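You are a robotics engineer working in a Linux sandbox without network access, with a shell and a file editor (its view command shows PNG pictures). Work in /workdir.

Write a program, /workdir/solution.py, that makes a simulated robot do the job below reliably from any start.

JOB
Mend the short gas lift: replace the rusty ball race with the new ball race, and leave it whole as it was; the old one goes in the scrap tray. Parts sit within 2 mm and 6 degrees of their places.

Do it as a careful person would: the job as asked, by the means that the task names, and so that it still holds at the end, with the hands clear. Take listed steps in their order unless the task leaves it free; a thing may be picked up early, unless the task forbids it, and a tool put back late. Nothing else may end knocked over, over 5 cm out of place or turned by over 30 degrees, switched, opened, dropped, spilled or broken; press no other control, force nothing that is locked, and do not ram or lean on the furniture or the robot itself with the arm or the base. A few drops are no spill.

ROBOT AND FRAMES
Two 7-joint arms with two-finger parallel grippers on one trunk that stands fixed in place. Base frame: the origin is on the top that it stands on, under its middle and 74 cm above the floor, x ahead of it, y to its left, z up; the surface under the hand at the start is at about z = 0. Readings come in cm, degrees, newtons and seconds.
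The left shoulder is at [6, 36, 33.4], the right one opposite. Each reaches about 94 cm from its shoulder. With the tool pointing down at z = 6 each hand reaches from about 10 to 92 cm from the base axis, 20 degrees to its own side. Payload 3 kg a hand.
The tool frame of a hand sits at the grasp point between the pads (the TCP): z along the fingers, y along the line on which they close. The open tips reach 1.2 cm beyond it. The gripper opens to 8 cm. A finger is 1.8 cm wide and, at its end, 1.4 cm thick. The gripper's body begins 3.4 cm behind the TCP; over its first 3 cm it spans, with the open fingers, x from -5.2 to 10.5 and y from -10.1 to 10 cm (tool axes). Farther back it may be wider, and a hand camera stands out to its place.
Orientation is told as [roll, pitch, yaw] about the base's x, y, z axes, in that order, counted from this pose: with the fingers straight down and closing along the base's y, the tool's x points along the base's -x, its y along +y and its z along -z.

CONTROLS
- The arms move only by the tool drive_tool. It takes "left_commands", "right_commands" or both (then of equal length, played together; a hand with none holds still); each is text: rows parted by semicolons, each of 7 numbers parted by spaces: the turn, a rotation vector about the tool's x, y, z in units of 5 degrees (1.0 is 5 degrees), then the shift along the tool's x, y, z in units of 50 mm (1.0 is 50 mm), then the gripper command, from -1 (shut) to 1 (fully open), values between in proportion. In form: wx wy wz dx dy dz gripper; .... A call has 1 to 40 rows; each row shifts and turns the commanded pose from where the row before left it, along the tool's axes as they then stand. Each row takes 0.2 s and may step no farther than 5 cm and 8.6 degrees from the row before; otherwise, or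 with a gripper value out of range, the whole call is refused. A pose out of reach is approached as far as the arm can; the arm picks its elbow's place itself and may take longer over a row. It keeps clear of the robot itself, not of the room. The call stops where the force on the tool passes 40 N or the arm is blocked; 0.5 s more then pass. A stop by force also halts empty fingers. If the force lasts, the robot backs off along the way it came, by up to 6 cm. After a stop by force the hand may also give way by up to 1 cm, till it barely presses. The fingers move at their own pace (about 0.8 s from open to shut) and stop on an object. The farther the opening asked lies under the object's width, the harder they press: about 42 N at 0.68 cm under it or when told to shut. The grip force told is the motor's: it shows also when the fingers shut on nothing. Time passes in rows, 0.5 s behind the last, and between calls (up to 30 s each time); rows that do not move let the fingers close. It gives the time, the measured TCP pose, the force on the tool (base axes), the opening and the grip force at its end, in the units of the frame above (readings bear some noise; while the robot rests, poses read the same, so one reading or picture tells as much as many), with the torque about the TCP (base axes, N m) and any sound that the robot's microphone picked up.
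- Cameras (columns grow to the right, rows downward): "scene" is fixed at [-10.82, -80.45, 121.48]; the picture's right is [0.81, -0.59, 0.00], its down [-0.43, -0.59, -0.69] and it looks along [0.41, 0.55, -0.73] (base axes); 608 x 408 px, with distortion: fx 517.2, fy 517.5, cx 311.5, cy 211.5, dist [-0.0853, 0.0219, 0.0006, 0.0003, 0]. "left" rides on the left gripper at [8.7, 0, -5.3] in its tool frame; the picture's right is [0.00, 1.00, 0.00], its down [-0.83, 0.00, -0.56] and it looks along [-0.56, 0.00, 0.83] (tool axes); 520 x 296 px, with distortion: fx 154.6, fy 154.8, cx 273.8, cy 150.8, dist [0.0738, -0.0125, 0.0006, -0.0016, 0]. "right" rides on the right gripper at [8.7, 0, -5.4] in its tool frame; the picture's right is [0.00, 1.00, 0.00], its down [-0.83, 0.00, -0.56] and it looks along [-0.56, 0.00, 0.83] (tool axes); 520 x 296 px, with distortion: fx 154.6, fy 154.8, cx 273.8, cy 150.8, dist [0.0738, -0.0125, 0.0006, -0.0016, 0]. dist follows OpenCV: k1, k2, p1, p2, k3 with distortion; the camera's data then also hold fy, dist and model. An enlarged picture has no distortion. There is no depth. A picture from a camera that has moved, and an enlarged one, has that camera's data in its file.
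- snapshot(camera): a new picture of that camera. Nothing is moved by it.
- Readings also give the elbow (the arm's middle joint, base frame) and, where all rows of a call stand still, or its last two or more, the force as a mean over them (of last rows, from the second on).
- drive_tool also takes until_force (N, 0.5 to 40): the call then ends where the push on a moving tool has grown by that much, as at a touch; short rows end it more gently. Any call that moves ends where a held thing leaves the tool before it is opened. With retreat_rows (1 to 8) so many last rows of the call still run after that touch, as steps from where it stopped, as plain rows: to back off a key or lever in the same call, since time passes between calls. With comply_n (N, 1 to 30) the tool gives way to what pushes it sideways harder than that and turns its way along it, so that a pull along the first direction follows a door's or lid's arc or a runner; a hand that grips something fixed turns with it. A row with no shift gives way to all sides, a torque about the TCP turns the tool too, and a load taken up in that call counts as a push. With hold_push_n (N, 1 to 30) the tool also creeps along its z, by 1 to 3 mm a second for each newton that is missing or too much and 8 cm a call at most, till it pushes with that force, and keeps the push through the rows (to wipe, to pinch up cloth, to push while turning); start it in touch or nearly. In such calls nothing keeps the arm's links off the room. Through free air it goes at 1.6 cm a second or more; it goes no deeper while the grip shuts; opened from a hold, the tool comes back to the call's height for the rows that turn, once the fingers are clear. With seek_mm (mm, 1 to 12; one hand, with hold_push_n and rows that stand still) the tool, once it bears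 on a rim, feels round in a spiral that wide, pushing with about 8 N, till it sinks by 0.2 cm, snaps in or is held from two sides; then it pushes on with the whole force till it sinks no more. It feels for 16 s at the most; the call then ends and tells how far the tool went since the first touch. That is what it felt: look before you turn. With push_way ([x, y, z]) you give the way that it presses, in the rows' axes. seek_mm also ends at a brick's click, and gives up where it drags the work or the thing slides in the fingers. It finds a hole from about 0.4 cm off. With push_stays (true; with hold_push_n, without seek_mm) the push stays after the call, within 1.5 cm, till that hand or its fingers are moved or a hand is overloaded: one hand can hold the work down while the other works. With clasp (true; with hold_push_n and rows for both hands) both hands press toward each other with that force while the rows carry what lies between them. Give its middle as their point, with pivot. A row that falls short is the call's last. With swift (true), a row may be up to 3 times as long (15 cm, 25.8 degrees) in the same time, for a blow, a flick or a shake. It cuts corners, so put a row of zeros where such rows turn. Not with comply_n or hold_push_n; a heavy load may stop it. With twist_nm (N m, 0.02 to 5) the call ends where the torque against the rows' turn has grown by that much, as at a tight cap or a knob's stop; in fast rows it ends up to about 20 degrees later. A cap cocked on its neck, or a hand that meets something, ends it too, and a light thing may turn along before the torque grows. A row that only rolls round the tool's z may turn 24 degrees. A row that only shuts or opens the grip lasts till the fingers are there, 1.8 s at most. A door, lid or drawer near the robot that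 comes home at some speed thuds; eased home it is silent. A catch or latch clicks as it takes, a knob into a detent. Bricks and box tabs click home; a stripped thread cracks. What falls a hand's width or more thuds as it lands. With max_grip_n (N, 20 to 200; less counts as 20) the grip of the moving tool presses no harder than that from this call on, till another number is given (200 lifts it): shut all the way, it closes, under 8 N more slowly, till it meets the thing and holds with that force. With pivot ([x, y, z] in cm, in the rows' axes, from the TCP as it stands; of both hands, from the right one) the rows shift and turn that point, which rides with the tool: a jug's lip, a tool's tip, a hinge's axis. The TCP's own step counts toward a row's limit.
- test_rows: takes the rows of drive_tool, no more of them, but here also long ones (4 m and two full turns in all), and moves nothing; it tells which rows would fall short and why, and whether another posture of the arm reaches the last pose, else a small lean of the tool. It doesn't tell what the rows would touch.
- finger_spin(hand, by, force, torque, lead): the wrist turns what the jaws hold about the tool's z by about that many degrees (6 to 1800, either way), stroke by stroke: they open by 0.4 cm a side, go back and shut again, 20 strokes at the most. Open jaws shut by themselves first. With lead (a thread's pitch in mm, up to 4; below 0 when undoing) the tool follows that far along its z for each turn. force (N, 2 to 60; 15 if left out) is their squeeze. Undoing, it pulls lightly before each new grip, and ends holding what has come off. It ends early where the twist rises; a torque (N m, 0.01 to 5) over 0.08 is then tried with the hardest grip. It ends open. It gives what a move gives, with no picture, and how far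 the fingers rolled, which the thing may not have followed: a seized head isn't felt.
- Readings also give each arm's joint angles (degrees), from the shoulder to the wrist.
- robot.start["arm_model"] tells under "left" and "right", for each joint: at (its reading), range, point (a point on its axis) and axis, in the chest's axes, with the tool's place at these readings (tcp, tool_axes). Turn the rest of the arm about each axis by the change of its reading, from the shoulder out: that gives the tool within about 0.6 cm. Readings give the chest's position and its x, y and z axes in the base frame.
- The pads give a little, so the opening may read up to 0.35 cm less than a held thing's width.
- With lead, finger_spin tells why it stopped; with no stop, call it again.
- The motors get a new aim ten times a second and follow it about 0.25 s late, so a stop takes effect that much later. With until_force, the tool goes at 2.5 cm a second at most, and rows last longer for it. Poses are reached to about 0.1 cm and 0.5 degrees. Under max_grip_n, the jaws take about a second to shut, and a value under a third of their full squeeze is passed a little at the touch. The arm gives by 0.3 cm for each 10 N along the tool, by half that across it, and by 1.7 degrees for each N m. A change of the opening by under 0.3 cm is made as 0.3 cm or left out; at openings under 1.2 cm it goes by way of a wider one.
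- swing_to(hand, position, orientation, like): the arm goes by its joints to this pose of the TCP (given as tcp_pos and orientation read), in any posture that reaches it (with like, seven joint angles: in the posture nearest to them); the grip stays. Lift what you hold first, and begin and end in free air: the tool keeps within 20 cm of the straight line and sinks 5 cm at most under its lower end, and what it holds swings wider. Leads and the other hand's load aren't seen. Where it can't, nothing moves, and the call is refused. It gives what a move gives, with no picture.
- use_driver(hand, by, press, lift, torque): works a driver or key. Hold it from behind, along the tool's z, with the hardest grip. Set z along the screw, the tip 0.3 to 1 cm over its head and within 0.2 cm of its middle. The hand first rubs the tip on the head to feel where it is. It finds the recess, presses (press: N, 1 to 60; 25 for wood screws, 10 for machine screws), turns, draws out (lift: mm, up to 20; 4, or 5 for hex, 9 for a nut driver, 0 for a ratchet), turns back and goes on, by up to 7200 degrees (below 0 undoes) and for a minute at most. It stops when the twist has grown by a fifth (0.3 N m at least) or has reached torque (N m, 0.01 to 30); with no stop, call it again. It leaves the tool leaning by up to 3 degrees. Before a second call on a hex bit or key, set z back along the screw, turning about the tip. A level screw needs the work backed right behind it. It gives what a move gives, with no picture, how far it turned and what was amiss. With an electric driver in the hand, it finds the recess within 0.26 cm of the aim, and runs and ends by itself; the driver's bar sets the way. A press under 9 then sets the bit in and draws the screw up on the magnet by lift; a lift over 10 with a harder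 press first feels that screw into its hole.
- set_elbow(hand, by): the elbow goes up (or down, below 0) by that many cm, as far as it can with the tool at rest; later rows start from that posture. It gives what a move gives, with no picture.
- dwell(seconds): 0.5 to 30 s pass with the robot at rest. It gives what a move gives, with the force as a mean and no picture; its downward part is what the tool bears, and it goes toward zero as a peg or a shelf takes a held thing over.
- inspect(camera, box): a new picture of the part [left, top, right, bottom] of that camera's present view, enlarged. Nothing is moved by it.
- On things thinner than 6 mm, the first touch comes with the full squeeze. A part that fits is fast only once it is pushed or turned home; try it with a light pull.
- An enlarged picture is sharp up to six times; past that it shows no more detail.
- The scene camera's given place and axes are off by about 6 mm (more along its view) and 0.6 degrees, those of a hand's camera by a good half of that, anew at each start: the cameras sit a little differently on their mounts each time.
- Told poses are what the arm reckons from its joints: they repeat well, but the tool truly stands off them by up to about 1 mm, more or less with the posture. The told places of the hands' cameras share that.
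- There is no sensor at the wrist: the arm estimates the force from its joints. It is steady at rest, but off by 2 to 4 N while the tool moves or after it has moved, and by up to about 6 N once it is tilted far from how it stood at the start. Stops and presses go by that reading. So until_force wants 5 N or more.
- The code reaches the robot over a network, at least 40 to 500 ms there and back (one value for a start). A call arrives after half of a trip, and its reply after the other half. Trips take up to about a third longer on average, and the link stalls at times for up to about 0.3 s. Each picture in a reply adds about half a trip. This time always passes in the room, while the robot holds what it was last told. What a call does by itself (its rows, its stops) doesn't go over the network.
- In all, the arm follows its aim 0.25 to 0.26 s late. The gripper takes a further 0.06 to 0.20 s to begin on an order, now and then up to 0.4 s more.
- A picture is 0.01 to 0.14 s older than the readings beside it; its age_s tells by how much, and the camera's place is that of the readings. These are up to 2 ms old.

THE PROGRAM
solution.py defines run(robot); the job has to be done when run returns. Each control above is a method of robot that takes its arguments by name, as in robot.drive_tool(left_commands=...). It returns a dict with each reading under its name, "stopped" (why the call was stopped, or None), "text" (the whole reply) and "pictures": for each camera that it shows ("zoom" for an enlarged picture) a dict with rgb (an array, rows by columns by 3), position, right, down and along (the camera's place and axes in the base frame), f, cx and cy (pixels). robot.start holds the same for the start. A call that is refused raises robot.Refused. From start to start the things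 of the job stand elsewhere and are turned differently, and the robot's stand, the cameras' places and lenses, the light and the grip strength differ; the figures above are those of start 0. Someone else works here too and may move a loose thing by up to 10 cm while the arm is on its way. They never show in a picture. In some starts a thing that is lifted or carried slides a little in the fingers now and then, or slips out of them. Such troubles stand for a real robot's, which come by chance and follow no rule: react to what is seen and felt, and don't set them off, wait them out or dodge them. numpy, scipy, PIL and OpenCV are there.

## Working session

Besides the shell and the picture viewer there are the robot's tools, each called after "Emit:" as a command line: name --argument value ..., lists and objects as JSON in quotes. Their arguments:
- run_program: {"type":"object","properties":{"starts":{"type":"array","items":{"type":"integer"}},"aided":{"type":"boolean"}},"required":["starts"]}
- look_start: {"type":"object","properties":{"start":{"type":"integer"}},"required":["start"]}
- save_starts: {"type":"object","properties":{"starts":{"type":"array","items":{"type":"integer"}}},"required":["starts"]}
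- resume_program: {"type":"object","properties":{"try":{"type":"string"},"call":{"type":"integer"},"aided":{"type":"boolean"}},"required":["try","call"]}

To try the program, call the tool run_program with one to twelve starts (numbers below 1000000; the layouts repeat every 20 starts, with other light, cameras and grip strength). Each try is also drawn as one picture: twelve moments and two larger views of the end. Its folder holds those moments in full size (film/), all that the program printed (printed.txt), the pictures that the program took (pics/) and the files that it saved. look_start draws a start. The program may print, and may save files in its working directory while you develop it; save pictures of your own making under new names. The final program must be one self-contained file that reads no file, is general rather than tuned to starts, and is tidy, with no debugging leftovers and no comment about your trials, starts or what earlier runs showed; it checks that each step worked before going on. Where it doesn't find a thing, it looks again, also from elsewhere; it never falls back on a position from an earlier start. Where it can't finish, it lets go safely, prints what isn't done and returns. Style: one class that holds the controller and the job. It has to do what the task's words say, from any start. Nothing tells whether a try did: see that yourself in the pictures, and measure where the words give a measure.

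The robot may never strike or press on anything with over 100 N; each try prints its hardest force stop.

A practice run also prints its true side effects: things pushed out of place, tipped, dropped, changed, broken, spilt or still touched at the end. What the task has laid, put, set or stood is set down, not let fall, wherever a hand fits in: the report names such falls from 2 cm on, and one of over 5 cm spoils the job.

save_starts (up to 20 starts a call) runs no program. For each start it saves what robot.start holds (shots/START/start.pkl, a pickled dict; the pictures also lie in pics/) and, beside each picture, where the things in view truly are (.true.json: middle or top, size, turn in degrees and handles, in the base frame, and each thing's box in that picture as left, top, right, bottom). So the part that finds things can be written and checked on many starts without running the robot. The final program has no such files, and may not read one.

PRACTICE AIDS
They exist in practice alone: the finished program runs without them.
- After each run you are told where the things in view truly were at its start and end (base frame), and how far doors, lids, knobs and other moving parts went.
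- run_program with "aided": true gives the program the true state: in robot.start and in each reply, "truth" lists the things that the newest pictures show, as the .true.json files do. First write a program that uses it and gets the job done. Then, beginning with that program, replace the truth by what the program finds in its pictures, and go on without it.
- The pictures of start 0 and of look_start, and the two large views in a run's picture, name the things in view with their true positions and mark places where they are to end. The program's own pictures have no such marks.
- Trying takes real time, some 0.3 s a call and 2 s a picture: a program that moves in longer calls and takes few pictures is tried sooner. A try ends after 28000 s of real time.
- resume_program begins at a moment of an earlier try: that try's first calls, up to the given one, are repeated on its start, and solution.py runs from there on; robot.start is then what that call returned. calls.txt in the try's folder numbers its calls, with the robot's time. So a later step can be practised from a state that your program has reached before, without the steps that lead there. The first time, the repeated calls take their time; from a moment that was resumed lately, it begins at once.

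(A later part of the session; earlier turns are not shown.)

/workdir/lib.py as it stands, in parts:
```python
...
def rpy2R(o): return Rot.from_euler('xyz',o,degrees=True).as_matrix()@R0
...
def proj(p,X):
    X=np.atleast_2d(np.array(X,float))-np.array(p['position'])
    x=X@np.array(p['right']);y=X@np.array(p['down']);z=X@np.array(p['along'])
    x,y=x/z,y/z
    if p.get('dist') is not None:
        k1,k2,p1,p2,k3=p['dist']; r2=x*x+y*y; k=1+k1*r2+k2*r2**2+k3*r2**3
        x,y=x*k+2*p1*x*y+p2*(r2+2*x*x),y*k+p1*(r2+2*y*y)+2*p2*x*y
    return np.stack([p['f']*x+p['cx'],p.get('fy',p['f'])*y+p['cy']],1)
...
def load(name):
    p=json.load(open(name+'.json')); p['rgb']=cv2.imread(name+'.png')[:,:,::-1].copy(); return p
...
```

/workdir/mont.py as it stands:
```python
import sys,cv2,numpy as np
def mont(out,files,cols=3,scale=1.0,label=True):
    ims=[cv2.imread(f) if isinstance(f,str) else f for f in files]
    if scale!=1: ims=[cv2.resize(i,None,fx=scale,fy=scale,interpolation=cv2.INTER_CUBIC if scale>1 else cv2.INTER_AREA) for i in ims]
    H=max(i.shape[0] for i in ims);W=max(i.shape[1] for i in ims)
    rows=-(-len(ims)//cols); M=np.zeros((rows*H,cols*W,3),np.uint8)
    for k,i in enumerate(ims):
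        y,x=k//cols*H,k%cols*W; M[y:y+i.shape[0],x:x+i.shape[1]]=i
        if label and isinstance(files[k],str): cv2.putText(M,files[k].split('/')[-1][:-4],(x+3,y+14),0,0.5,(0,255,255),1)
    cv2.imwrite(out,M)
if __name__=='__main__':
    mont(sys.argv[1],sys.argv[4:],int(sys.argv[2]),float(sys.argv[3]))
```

View /workdir/v/a.png

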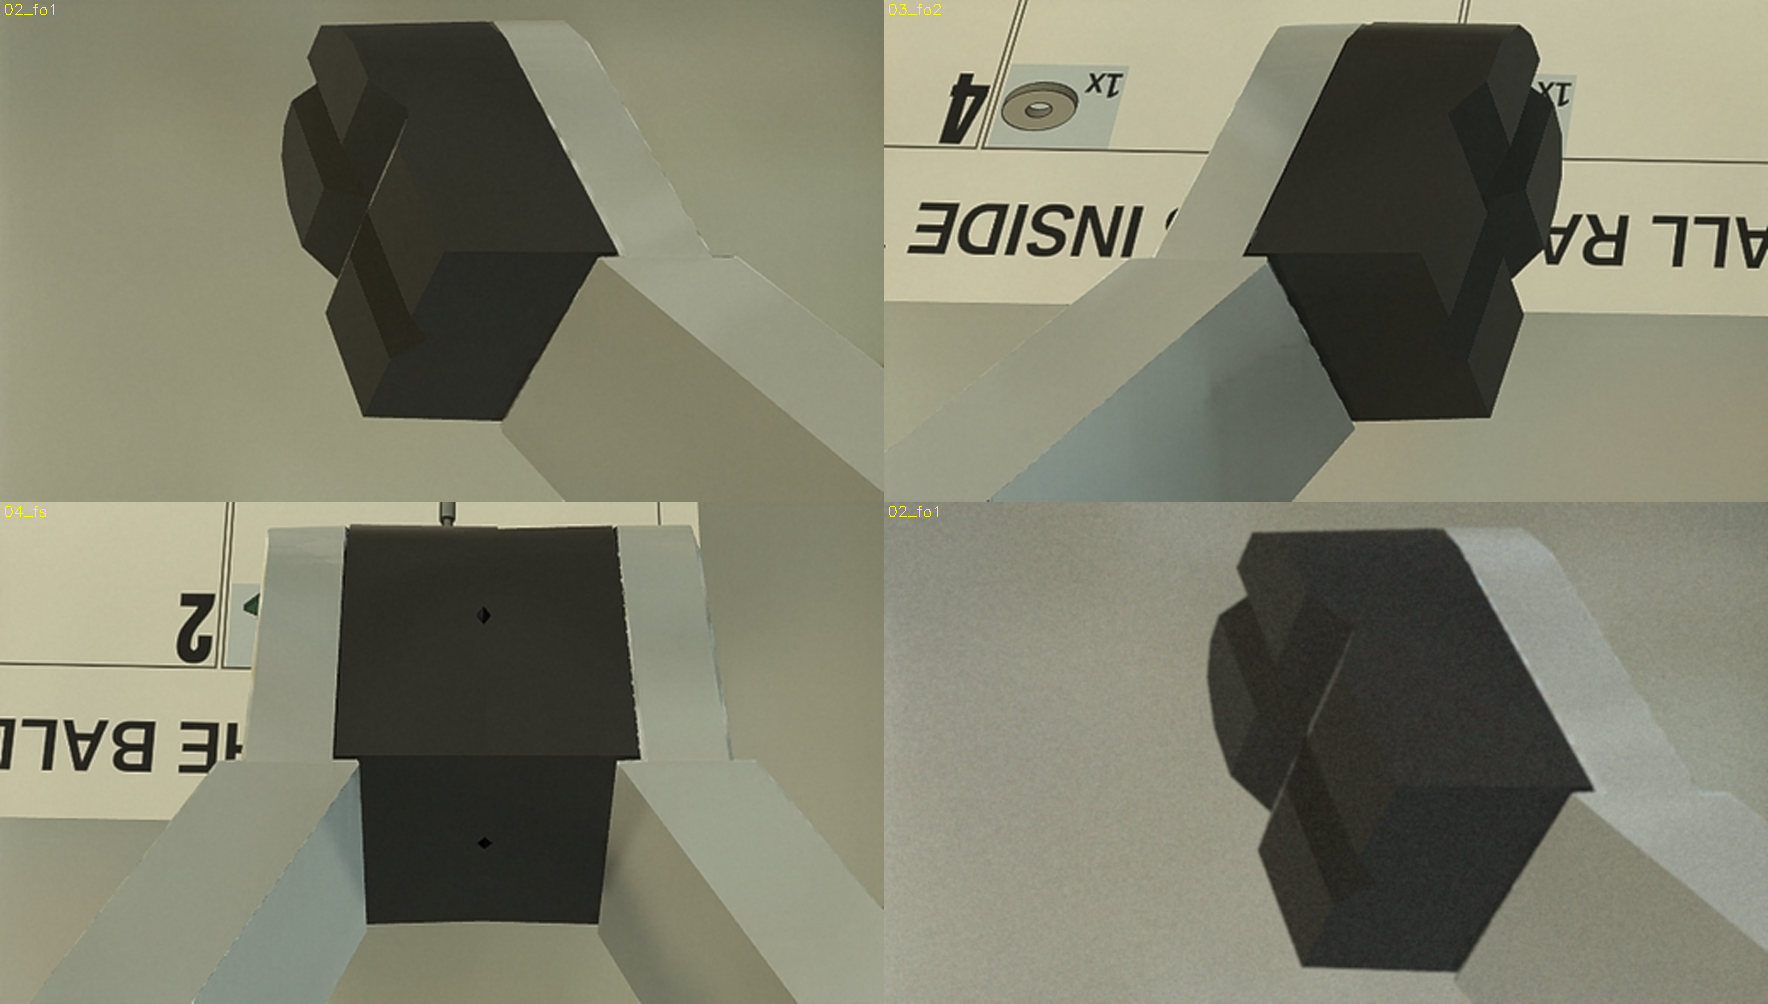

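```bash
cd /workdir; cat > vis.py <<'EOF'
import numpy as np, cv2, json, glob
from scipy.optimize import least_squares
from lib import load, rpy2R
class V:
    def __init__(s,name,mount=np.zeros(3)):
        p=load(name[:-4] if name.endswith('.png') else name); s.p=p; s.name=name
        s.tcp=np.array(p['tcp']); s.R=rpy2R(p['ori']); s.w=p['w']; s.truth=p['truth']
        s.eye=np.array(p['position'])+s.R@mount; s.axes=np.array([p['right'],p['down'],p['along']]); s.f=p['f']; s.c=np.array([p['cx'],p['cy']]); s.rgb=p['rgb']
        img=cv2.GaussianBlur(np.sqrt(s.rgb.astype(np.float32)+4),(0,0),1.2)
        s.img=img
        gx=cv2.Sobel(img,-1,1,0,scale=1/8); gy=cv2.Sobel(img,-1,0,1,scale=1/8)
        s.J=np.dstack([(gx*gx).sum(2),(gx*gy).sum(2),(gy*gy).sum(2)])
        tr=s.J[...,0]+s.J[...,2]; s.noise=np.sqrt(np.median(tr))
        s.AB=np.dstack([s.J[...,0]-s.J[...,2],2*s.J[...,1]])/(tr+(2.5*s.noise+0.02)**2)[...,None]
    def proj(s,P):
        q=(P-s.eye)@s.axes.T; return s.f*q[...,:2]/q[...,2:]+s.c
    def normals(s,P,T):
        u=s.proj(P); t=s.proj(P+0.01*T)-u; t/=np.linalg.norm(t,axis=-1,keepdims=True)+1e-12
        return u,np.stack([-t[...,1],t[...,0]],-1)
    def sample(s,m,u):
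        sh=u.shape[:-1]; u=u.reshape(-1,u.shape[-2],2).astype(np.float32)
        return cv2.remap(m,u,None,cv2.INTER_LINEAR,borderMode=cv2.BORDER_CONSTANT).reshape(sh+(-1,))
    def edges(s,P,T,reach):
        u,n=s.normals(P,T); k=np.arange(-reach-1,reach+1.01,0.5)
        J=s.sample(s.J,u[:,None]+k[None,:,None]*n[:,None]); nx,ny=n[:,:1],n[:,1:]
        e=np.sqrt(np.maximum(J[...,0]*nx*nx+2*J[...,1]*nx*ny+J[...,2]*ny*ny,0)); t=np.sqrt(np.maximum(J[...,0]+J[...,2]-e*e,0))
        peak=(e[:,1:-1]>=e[:,:-2])&(e[:,1:-1]>e[:,2:])&(e[:,1:-1]>2*t[:,1:-1])
        val=peak*e[:,1:-1]/(e[:,1:-1]+4*s.noise+0.05)*np.exp(-0.5*(k[1:-1]/reach)**2)
        i=val.argmax(1)+1; r=np.arange(len(i)); a,b,c=e[r,i-1],e[r,i],e[r,i+1]
        off=k[i]+0.25*(a-c)/np.minimum(a-2*b+c,-1e-9)*(val.max(1)>0)
        return u+off[:,None]*n,n,val.max(1)
    def T(s,name,near=None):
        c=[t for t in s.truth if t['name']==name]
        if near is not None: c.sort(key=lambda t:np.linalg.norm(np.array(t['centre'])-near))
        return c[0] if c else None
def scan(v,P,T,shifts,blur):
    AB=cv2.GaussianBlur(v.AB,(0,0),blur); out=[]
    for i in range(0,len(shifts),4000):
        u,n=v.normals(P[None]+shifts[i:i+4000,None],T[None]); m=v.sample(AB,u)
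        out.append((m[...,0]*(n[...,0]**2-n[...,1]**2)+m[...,1]*2*n[...,0]*n[...,1]).mean(1))
    return np.concatenate(out)
def grid(*axes): return np.stack(np.meshgrid(*axes,indexing='ij'),-1).reshape(-1,len(axes))
def refine(views,model,x,prior=None,reaches=(6,3,2)):
    x=np.array(x,float); x0=x.copy()
    for reach in reaches:
        obs=[v.edges(*model(v,x),reach) for v in views]
        def res(y):
            r=[np.sqrt(w)*((v.proj(model(v,y,x)[0])-q)*n).sum(1) for v,(q,n,w) in zip(views,obs)]
            return np.concatenate(r+([prior(y)] if prior else []))
        sol=least_squares(res,x,loss='cauchy',f_scale=0.6); x=sol.x
    good=np.concatenate([(np.abs(((v.proj(model(v,x)[0])-q)*n).sum(1))<1.2)&(w>0.2) for v,(q,n,w) in zip(views,[v.edges(*model(v,x),2) for v in views])])
    return x,good.mean()
def draw(v,P,name,scale=2):
    im=cv2.resize(v.rgb[:,:,::-1].copy(),None,fx=scale,fy=scale,interpolation=cv2.INTER_CUBIC)
    for u in v.proj(P): cv2.circle(im,tuple(np.round((u+0.5)*scale-0.5).astype(int).tolist()),1,(0,255,0),-1)
    cv2.imwrite(name,im)
RUNS=sorted(glob.glob('runs/012_*')+glob.glob('runs/010_*'))
EOF
cat > t1.py <<'EOF'
from vis import *
d='runs/012_start5/'
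a,b,c=V(d+'02_fo1'),V(d+'03_fo2'),V(d+'04_fs')
pts={'A':[(617,255),(361,254),(640,255),(334,255)],'B':[(598,258),(385,257),(617,258),(360,258)],'C':[(503,419),(470,420),(599,420),(367,421)],'T':[(510,45),(460,45),(619,45),(344,45)],'tip':[(493,22),(490,22),(616,25),(348,25)]}
for k,uv in pts.items():
    def res(x):
        r=[]
        for v,sg,u in zip((a,b,c,c),(1,-1,1,-1),uv):
            P=v.tcp+v.R@np.array([x[0],x[3]+sg*(v.w/2+x[1]),x[2]]); r+=list(v.proj(P)-((np.array(u)+.5)/1.7-.5))
        return r
    s=least_squares(res,[0,1,0,0]); print(k,s.x.round(2),np.abs(s.fun).max().round(1))
print(a.w,c.w)
EOF
python3 t1.py
```

```text
A [ 0.7   0.81 -0.47  0.21] 1.7
B [ 0.71  0.68 -0.5   0.22] 1.6
C [-0.96  0.68 -0.49  0.22] 0.9
T [0.7  0.82 0.86 0.22] 1.8
tip [0.57 0.82 1.12 0.25] 2.4
8.0 0.0
```

```bash
cd /workdir; cat >> vis.py <<'EOF'
PAD=dict(hx=0.83,t1=0.81,t2=0.68,zt=-0.5,cx=0.0)
def pad_outline(v,side,g=PAD):
    s=np.linspace(0,1,30)[:,None]; y=v.w/2
    segs=[([g['hx'],y+g['t1'],g['zt']+0.1],[g['hx'],y+g['t1'],g['zt']+1.3]),([g['hx']-0.1,y+g['t2'],g['zt']],[0.1-g['hx'],y+g['t2'],g['zt']]),([-g['hx'],y+0.08,g['zt']],[-g['hx'],y+0.6,g['zt']])]
    P=np.concatenate([(np.array(a)*(1-s)+np.array(b)*s)[::k] for (a,b),k in zip(segs,(1,1,3))])*[1,side,1]+[g['cx'],0,0]
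    T=np.concatenate([((np.array(b)-a)+0*s)[::k] for (a,b),k in zip(segs,(1,1,3))])*[1,side,1]
    return v.tcp+P@v.R.T,T@v.R.T
def calibrate(d,g=PAD):
    vs=[V(glob.glob(d+'/*_fo1.png')[0]),V(glob.glob(d+'/*_fo2.png')[0])]; vs[0].side=1; vs[1].side=-1
    a=np.arange(-0.8,0.81,0.06); G=grid(a,a,a)
    sc=sum(scan(v,*pad_outline(v,v.side,g),-G@v.R.T,3) for v in vs)
    def model(v,x,_=None):
        P,T=pad_outline(v,v.side,g); return P-v.R@x,T
    x,q=refine(vs,model,G[sc.argmax()]); return x,q,sc.max()/2
def body(profile,hole,c,axis,eye,n=60):
    axis=np.array(axis,float); e1=np.cross(axis,[0.3,1,0.1] if abs(axis[1])<0.7 else [1,0.1,0.3]); e1/=np.linalg.norm(e1); e2=np.cross(axis,e1)
    a=np.linspace(0,2*np.pi,n,endpoint=False)[:,None]; out=np.cos(a)*e1+np.sin(a)*e2; along=np.cross(axis,out)
    pr=np.array([(0,profile[0][1])]+list(profile)+[(0,profile[-1][1])],float); d=np.diff(pr,axis=0); N=np.stack([d[:,1],-d[:,0]],1)/np.linalg.norm(d,axis=1)[:,None]
    P=[];T=[]
    for i in range(1,len(pr)-1):
        p=c+pr[i,0]*out+pr[i,1]*axis; f=[((N[j,0]*out+N[j,1]*axis)*(eye-p)).sum(1)>0 for j in (i-1,i)]
        keep=(f[0]^f[1])|(f[0]&f[1]&(N[i-1]@N[i]<0.5)); P.append(p[keep]);T.append(along[keep])
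        if i<len(pr)-2 and d[i,1]>0.4:
            g=((N[i,0]*out+N[i,1]*axis)*(eye-p)).sum(1); m=int(d[i,1]/pr[i,0]*n/6.3)+1; s=(np.arange(m)[:,None]+0.5)/m
            for k in np.nonzero(g*np.roll(g,-1)<0)[0]:
                o=out[k]+(out[(k+1)%n]-out[k])*g[k]/(g[k]-g[(k+1)%n]); o/=np.linalg.norm(o); t=d[i,0]*o+d[i,1]*axis
                P.append(c+pr[i,0]*o+pr[i,1]*axis+s*t); T.append(t/np.linalg.norm(t)+0*s)
    if hole and (eye-c)@axis>pr[-1,1]: P.append(c+hole*out[::3]+pr[-1,1]*axis); T.append(along[::3])
    return np.concatenate(P),np.concatenate(T)
EOF
cat > t2.py <<'EOF'
from vis import *
import pickle,time
M={}
for d in RUNS:
    t=time.time(); x,q,sc=calibrate(d); M[d]=x; print(d,x.round(2),round(q,2),round(sc,2),'%.1fs'%(time.time()-t))
pickle.dump(M,open('mounts.pkl','wb')); print(np.mean(list(M.values()),0))
EOF
python3 t2.py
```

```text
runs/010_start0 [0.38 0.62 0.53] 0.48 0.31 0.4s
runs/010_start1 [-0.08  0.31  0.61] 0.81 0.44 0.3s
runs/010_start14 [-0.45  0.14  0.55] 0.94 0.55 0.3s
runs/012_start10 [-0.38 -0.17 -0.11] 0.91 0.53 0.3s
runs/012_start11 [-0.24  0.11  0.11] 0.73 0.48 0.3s
runs/012_start12 [ 0.07  0.06 -0.06] 0.71 0.55 0.3s
runs/012_start13 [-0.47 -0.17  0.16] 0.99 0.59 0.3s
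runs/012_start2 [ 0.43 -0.09 -0.62] 0.91 0.71 0.3s
runs/012_start3 [-0.37 -0.05  0.36] 0.84 0.49 0.4s
runs/012_start4 [-0.23  0.21  0.24] 0.68 0.56 0.4s
runs/012_start5 [ 0.12 -0.22 -0.  ] 0.98 0.61 0.3s
runs/012_start6 [ 0.13  0.27 -0.5 ] 0.97 0.67 0.4s
runs/012_start7 [-0.7  -0.08  0.65] 0.67 0.53 0.4s
runs/012_start8 [-0.14  0.31 -0.07] 0.81 0.59 0.4s
runs/012_start9 [0.07 0.19 0.54] 0.78 0.42 0.4s
[-0.12419794  0.09727843  0.16015728]
```

```bash
cd /workdir; cat > t3.py <<'EOF'
from vis import *
import pickle
M=pickle.load(open('mounts.pkl','rb')); fs=[]
for d in ('runs/010_start0','runs/012_start7'):
    for tag,side in (('fo1',1),('fo2',-1),('fs',1)):
        v=V(glob.glob(d+'/*_%s.png'%tag)[0],M[d]); P=pad_outline(v,side)[0]
        if tag=='fs': P=np.r_[P,pad_outline(v,-1)[0]]
        fs.append('v/t_%s_%s.png'%(d[-2:],tag)); draw(v,P,fs[-1])
print(' '.join(fs))
EOF
python3 mont.py v/a.png 3 0.6 $(python3 t3.py)
```

```text
(no output)
```

View /workdir/v/a.png

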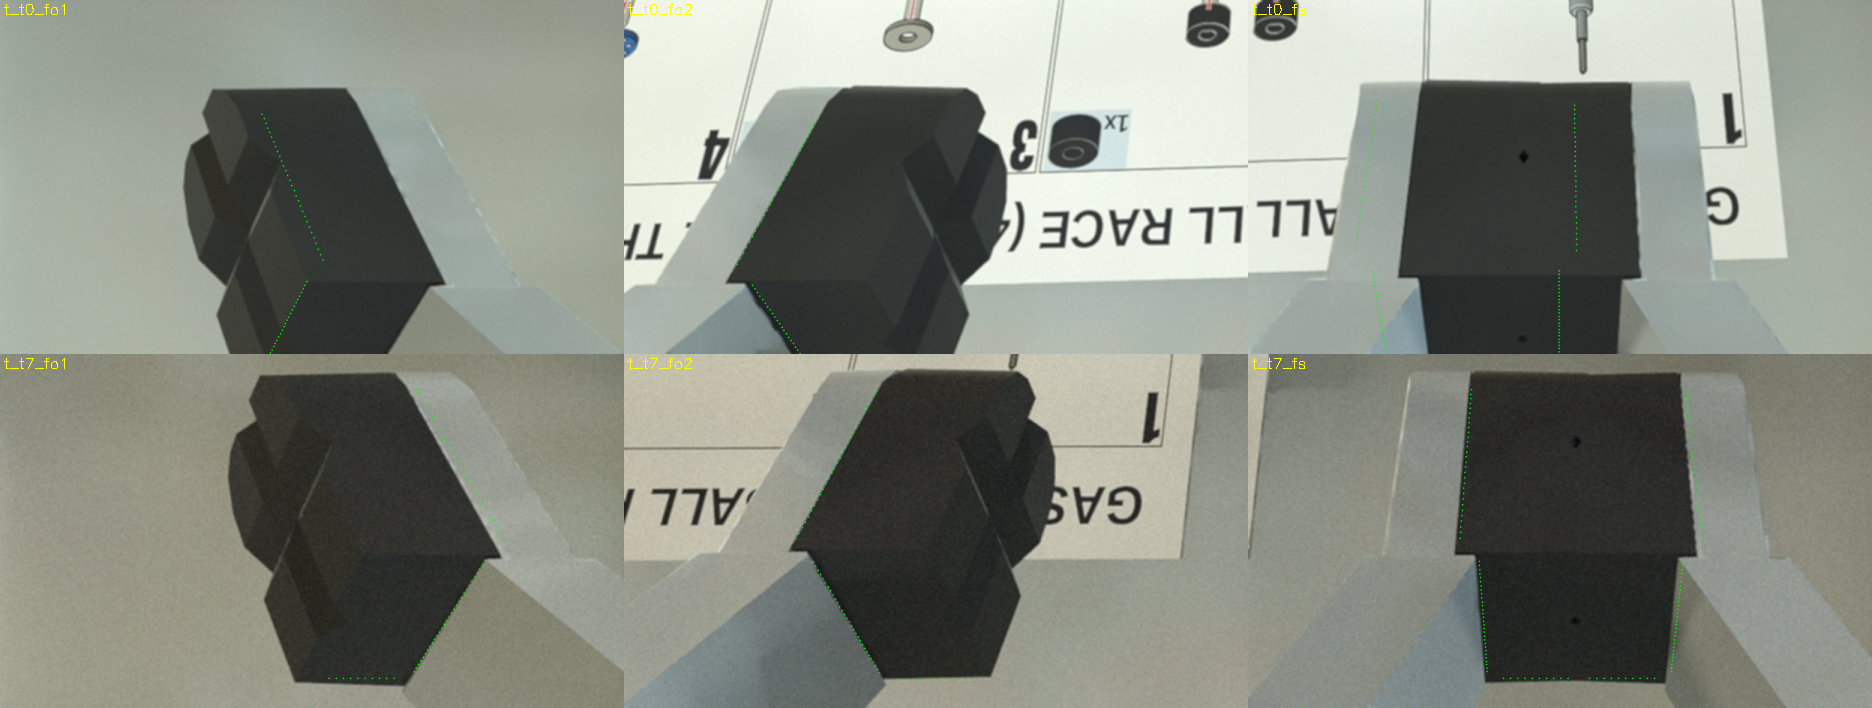

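```bash
cd /workdir; cat >> vis.py <<'EOF'
from scipy.spatial.transform import Rotation as Rot
def remount(v,m):
    if not hasattr(v,'eye0'): v.eye0=v.eye.copy(); v.axes0=v.axes.copy(); v.f0=v.f
    v.eye=v.eye0+v.R@m[:3]; v.axes=Rot.from_rotvec(np.radians(m[3:6])).as_matrix()@v.axes0; v.f=v.f0*(1+(m[6] if len(m)>6 else 0)); return v
def calibrate(d,g=PAD):
    vs=[V(glob.glob(d+'/*_%s.png'%t)[0]) for t in ('fo1','fo2','fs','fs')]
    a=np.arange(-1.1,1.11,0.1); G=grid(a,a,a); sc=0
    for v,side in zip(vs,(1,-1,1,-1)):
        v.side=side; P,T=pad_outline(v,side,g); L=cv2.GaussianBlur(np.log(v.rgb.mean(2,dtype=np.float32)+5),(0,0),3)
        inner=P-v.R@[0,0.13*side,0]; outer=P+v.R@[0,0.13*side,0]
        sc=sc+np.clip(v.sample(L,v.proj(outer[None,:60]-(G@v.R.T)[:,None]))-v.sample(L,v.proj(inner[None,:60]-(G@v.R.T)[:,None])),-1,1).mean((1,2))
    def model(v,x,_=None):
        remount(v,x); return pad_outline(v,v.side,g)
    x=np.r_[G[sc.argmax()],0,0,0]
    for reach in (10,5,3,2):
        obs=[v.edges(*model(v,x),reach) for v in vs]
        def res(y):
            r=[]
            for v,(q,n,w) in zip(vs,obs):
                P=model(v,y)[0]; r.append(np.sqrt(w)*((v.proj(P)-q)*n).sum(1))
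            return np.concatenate(r+[y[3:]*1.5])
        s=least_squares(res,x,loss='cauchy',f_scale=reach/3); x=s.x
    return x,np.mean(np.abs(s.fun)<1),sc.max()/4,np.sqrt(np.mean(s.fun**2))
EOF
cat > t2.py <<'EOF'
from vis import *
import pickle,time
M={}
for d in RUNS:
    t=time.time(); x,q,sc,rms=calibrate(d); M[d]=x; print(d,x.round(2),round(q,2),round(sc,2),round(rms,2),'%.1fs'%(time.time()-t))
pickle.dump(M,open('mounts.pkl','wb')); print(np.mean(list(M.values()),0))
EOF
python3 t2.py
cat > t4.py <<'EOF'
from vis import *
import pickle,sys
M=pickle.load(open('mounts.pkl','rb'))
PARTS={'cap':('retaining cap',1.2,1.5,0),'end':('end washer',1.4,.4,.45),'nyl':('nylon washer',1.7,.3,.45),'thr':('thrust washer',1.25,.3,.45),'old':('rusty ball race',1.25,.5,.45),'new':('new ball race',1.25,.5,.45)}
UP=np.array([0,0,1.])
def fit(v,r,h,hole,c0,span=0.6):
    prof=[(r,0),(r,h)]; P,T=body(prof,hole,c0,UP,v.eye); a=np.arange(-span,span+.01,0.04); G=grid(a,a,[0.]); sc=scan(v,P,T,G,2.5); c=c0+G[sc.argmax()]
    P,T=body(prof,hole,c,UP,v.eye)
    x,q=refine([v],lambda v,x,_=None:(P+x,T),np.zeros(3),lambda y:y[2:]*2); return c+x,q,sc.max()
for tag in sys.argv[1:]:
    name,r,h,hole=PARTS[tag[:3]]; E=[]
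    for d in RUNS:
        for f in glob.glob(d+'/*_%s.png'%tag):
            v=remount(V(f),M[d]); t=v.T(name,v.tcp)
            if not t: continue
            c0=np.array(t['centre'])-[0,0,h/2]
            if c0[2]<0.3: c0[2]=0
            c,q,sc=fit(v,r,h,hole,c0); E.append(np.r_[c-c0,q,sc])
    E=np.array(E); print(tag,len(E),'mean',np.median(E,0).round(2),'sd',E.std(0).round(2),'min',E[:,3:].min(0).round(2))
    if len(sys.argv)==2: print(E.round(2))
EOF
python3 t4.py cap_pre end_pre nyl_pre thr_pre old_pre new_pre thrb_pre nylb_pre endb_pre capb_pre thrb_low new_hover thr_hover nyl_hover end_hover cap_hover
```

```text
runs/010_start0 [-0.27  0.24  0.92 -0.15  0.32  0.14] 0.92 0.85 0.45 0.5s
runs/010_start1 [-0.1   0.29  0.58 -0.2  -0.05  0.07] 0.9 0.99 0.52 0.4s
runs/010_start14 [-0.44  0.12  0.58  0.22 -0.08 -0.  ] 0.85 0.98 0.6 0.4s
runs/012_start10 [-0.32 -0.12 -0.02  0.59  0.22 -0.06] 0.82 0.97 0.63 0.4s
runs/012_start11 [-0.16  0.03  0.13  0.17 -0.27  0.67] 0.98 0.99 0.38 0.4s
runs/012_start12 [ 0.09 -0.01  0.03  0.61 -0.25  0.47] 0.84 1.0 0.66 0.4s
runs/012_start13 [-0.45 -0.22  0.17  0.11 -0.23  0.15] 0.92 1.0 0.58 0.4s
runs/012_start2 [ 0.42 -0.13 -0.63 -0.11 -0.22 -0.07] 0.83 0.99 0.62 0.4s
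runs/012_start3 [-0.36 -0.13  0.4   0.14 -0.21  0.42] 0.83 0.99 0.66 0.4s
runs/012_start4 [-0.18  0.24  0.37  0.88  0.09 -0.35] 0.81 0.99 0.73 0.4s
runs/012_start5 [ 0.18 -0.19  0.09  0.59  0.14 -0.01] 0.95 0.99 0.5 0.4s
runs/012_start6 [ 0.18  0.39 -0.42  0.54  0.5  -0.19] 0.89 0.98 0.58 0.4s
runs/012_start7 [-0.64 -0.03  0.66  0.06  0.28  0.27] 0.87 0.98 0.58 0.4s
runs/012_start8 [-0.1   0.29  0.01  0.41 -0.01  0.25] 0.95 0.99 0.46 0.4s
runs/012_start9 [ 0.1   0.15  0.59  0.29 -0.17  0.15] 0.91 0.96 0.42 0.4s
[-0.13677556  0.06155981  0.23049135  0.27646741  0.00466261  0.12814537]
cap_pre 15 mean [-0.22 -0.01  0.14  0.43  0.45] sd [0.14 0.09 0.13 0.06 0.04] min [0.39 0.37]
end_pre 15 mean [ 0.28  0.01 -0.24  0.84  0.48] sd [0.04 0.04 0.03 0.02 0.06] min [0.79 0.37]
nyl_pre 15 mean [ 0.26 -0.01 -0.17  0.81  0.57] sd [0.05 0.04 0.04 0.03 0.03] min [0.76 0.52]
thr_pre 8 mean [ 0.27  0.01 -0.17  0.8   0.42] sd [0.05 0.03 0.02 0.01 0.03] min [0.78 0.38]
old_pre 14 mean [-0.15 -0.   -0.01  0.31  0.23] sd [0.24 0.03 0.18 0.14 0.03] min [0.26 0.22]
new_pre 14 mean [ 0.29  0.01 -0.36  0.72  0.48] sd [0.04 0.04 0.03 0.02 0.04] min [0.67 0.4 ]
thrb_pre 11 mean [ 0.25 -0.   -0.16  0.9   0.55] sd [0.25 0.18 0.06 0.27 0.18] min [0. 0.]
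nylb_pre 9 mean [ 0.23  0.02 -0.19  0.98  0.58] sd [0.04 0.04 0.02 0.05 0.06] min [0.82 0.51]
endb_pre 9 mean [ 0.26  0.01 -0.17  1.    0.62] sd [0.04 0.05 0.03 0.01 0.07] min [0.97 0.53]
capb_pre 9 mean [ 0.27  0.04 -0.28  0.61  0.47] sd [0.1  0.05 0.14 0.05 0.08] min [0.56 0.35]
thrb_low 11 mean [ 0.23 -0.01 -0.16  1.    0.55] sd [0.06 0.05 0.02 0.04 0.06] min [0.86 0.44]
new_hover 14 mean [ 0.29 -0.   -0.21  0.33  0.26] sd [0.09 0.04 0.11 0.15 0.03] min [0.24 0.23]
thr_hover 10 mean [ 0.26  0.02 -0.22  0.8   0.35] sd [0.06 0.03 0.02 0.05 0.04] min [0.7  0.29]
nyl_hover 9 mean [ 0.29  0.01 -0.23  0.8   0.3 ] sd [0.05 0.02 0.04 0.06 0.06] min [0.65 0.26]
end_hover 9 mean [ 0.29  0.02 -0.23  0.79  0.34] sd [0.04 0.03 0.04 0.06 0.05] min [0.64 0.28]
cap_hover 9 mean [ 0.28  0.01 -0.18  0.46  0.37] sd [0.16 0.05 0.12 0.07 0.04] min [0.32 0.31]
```

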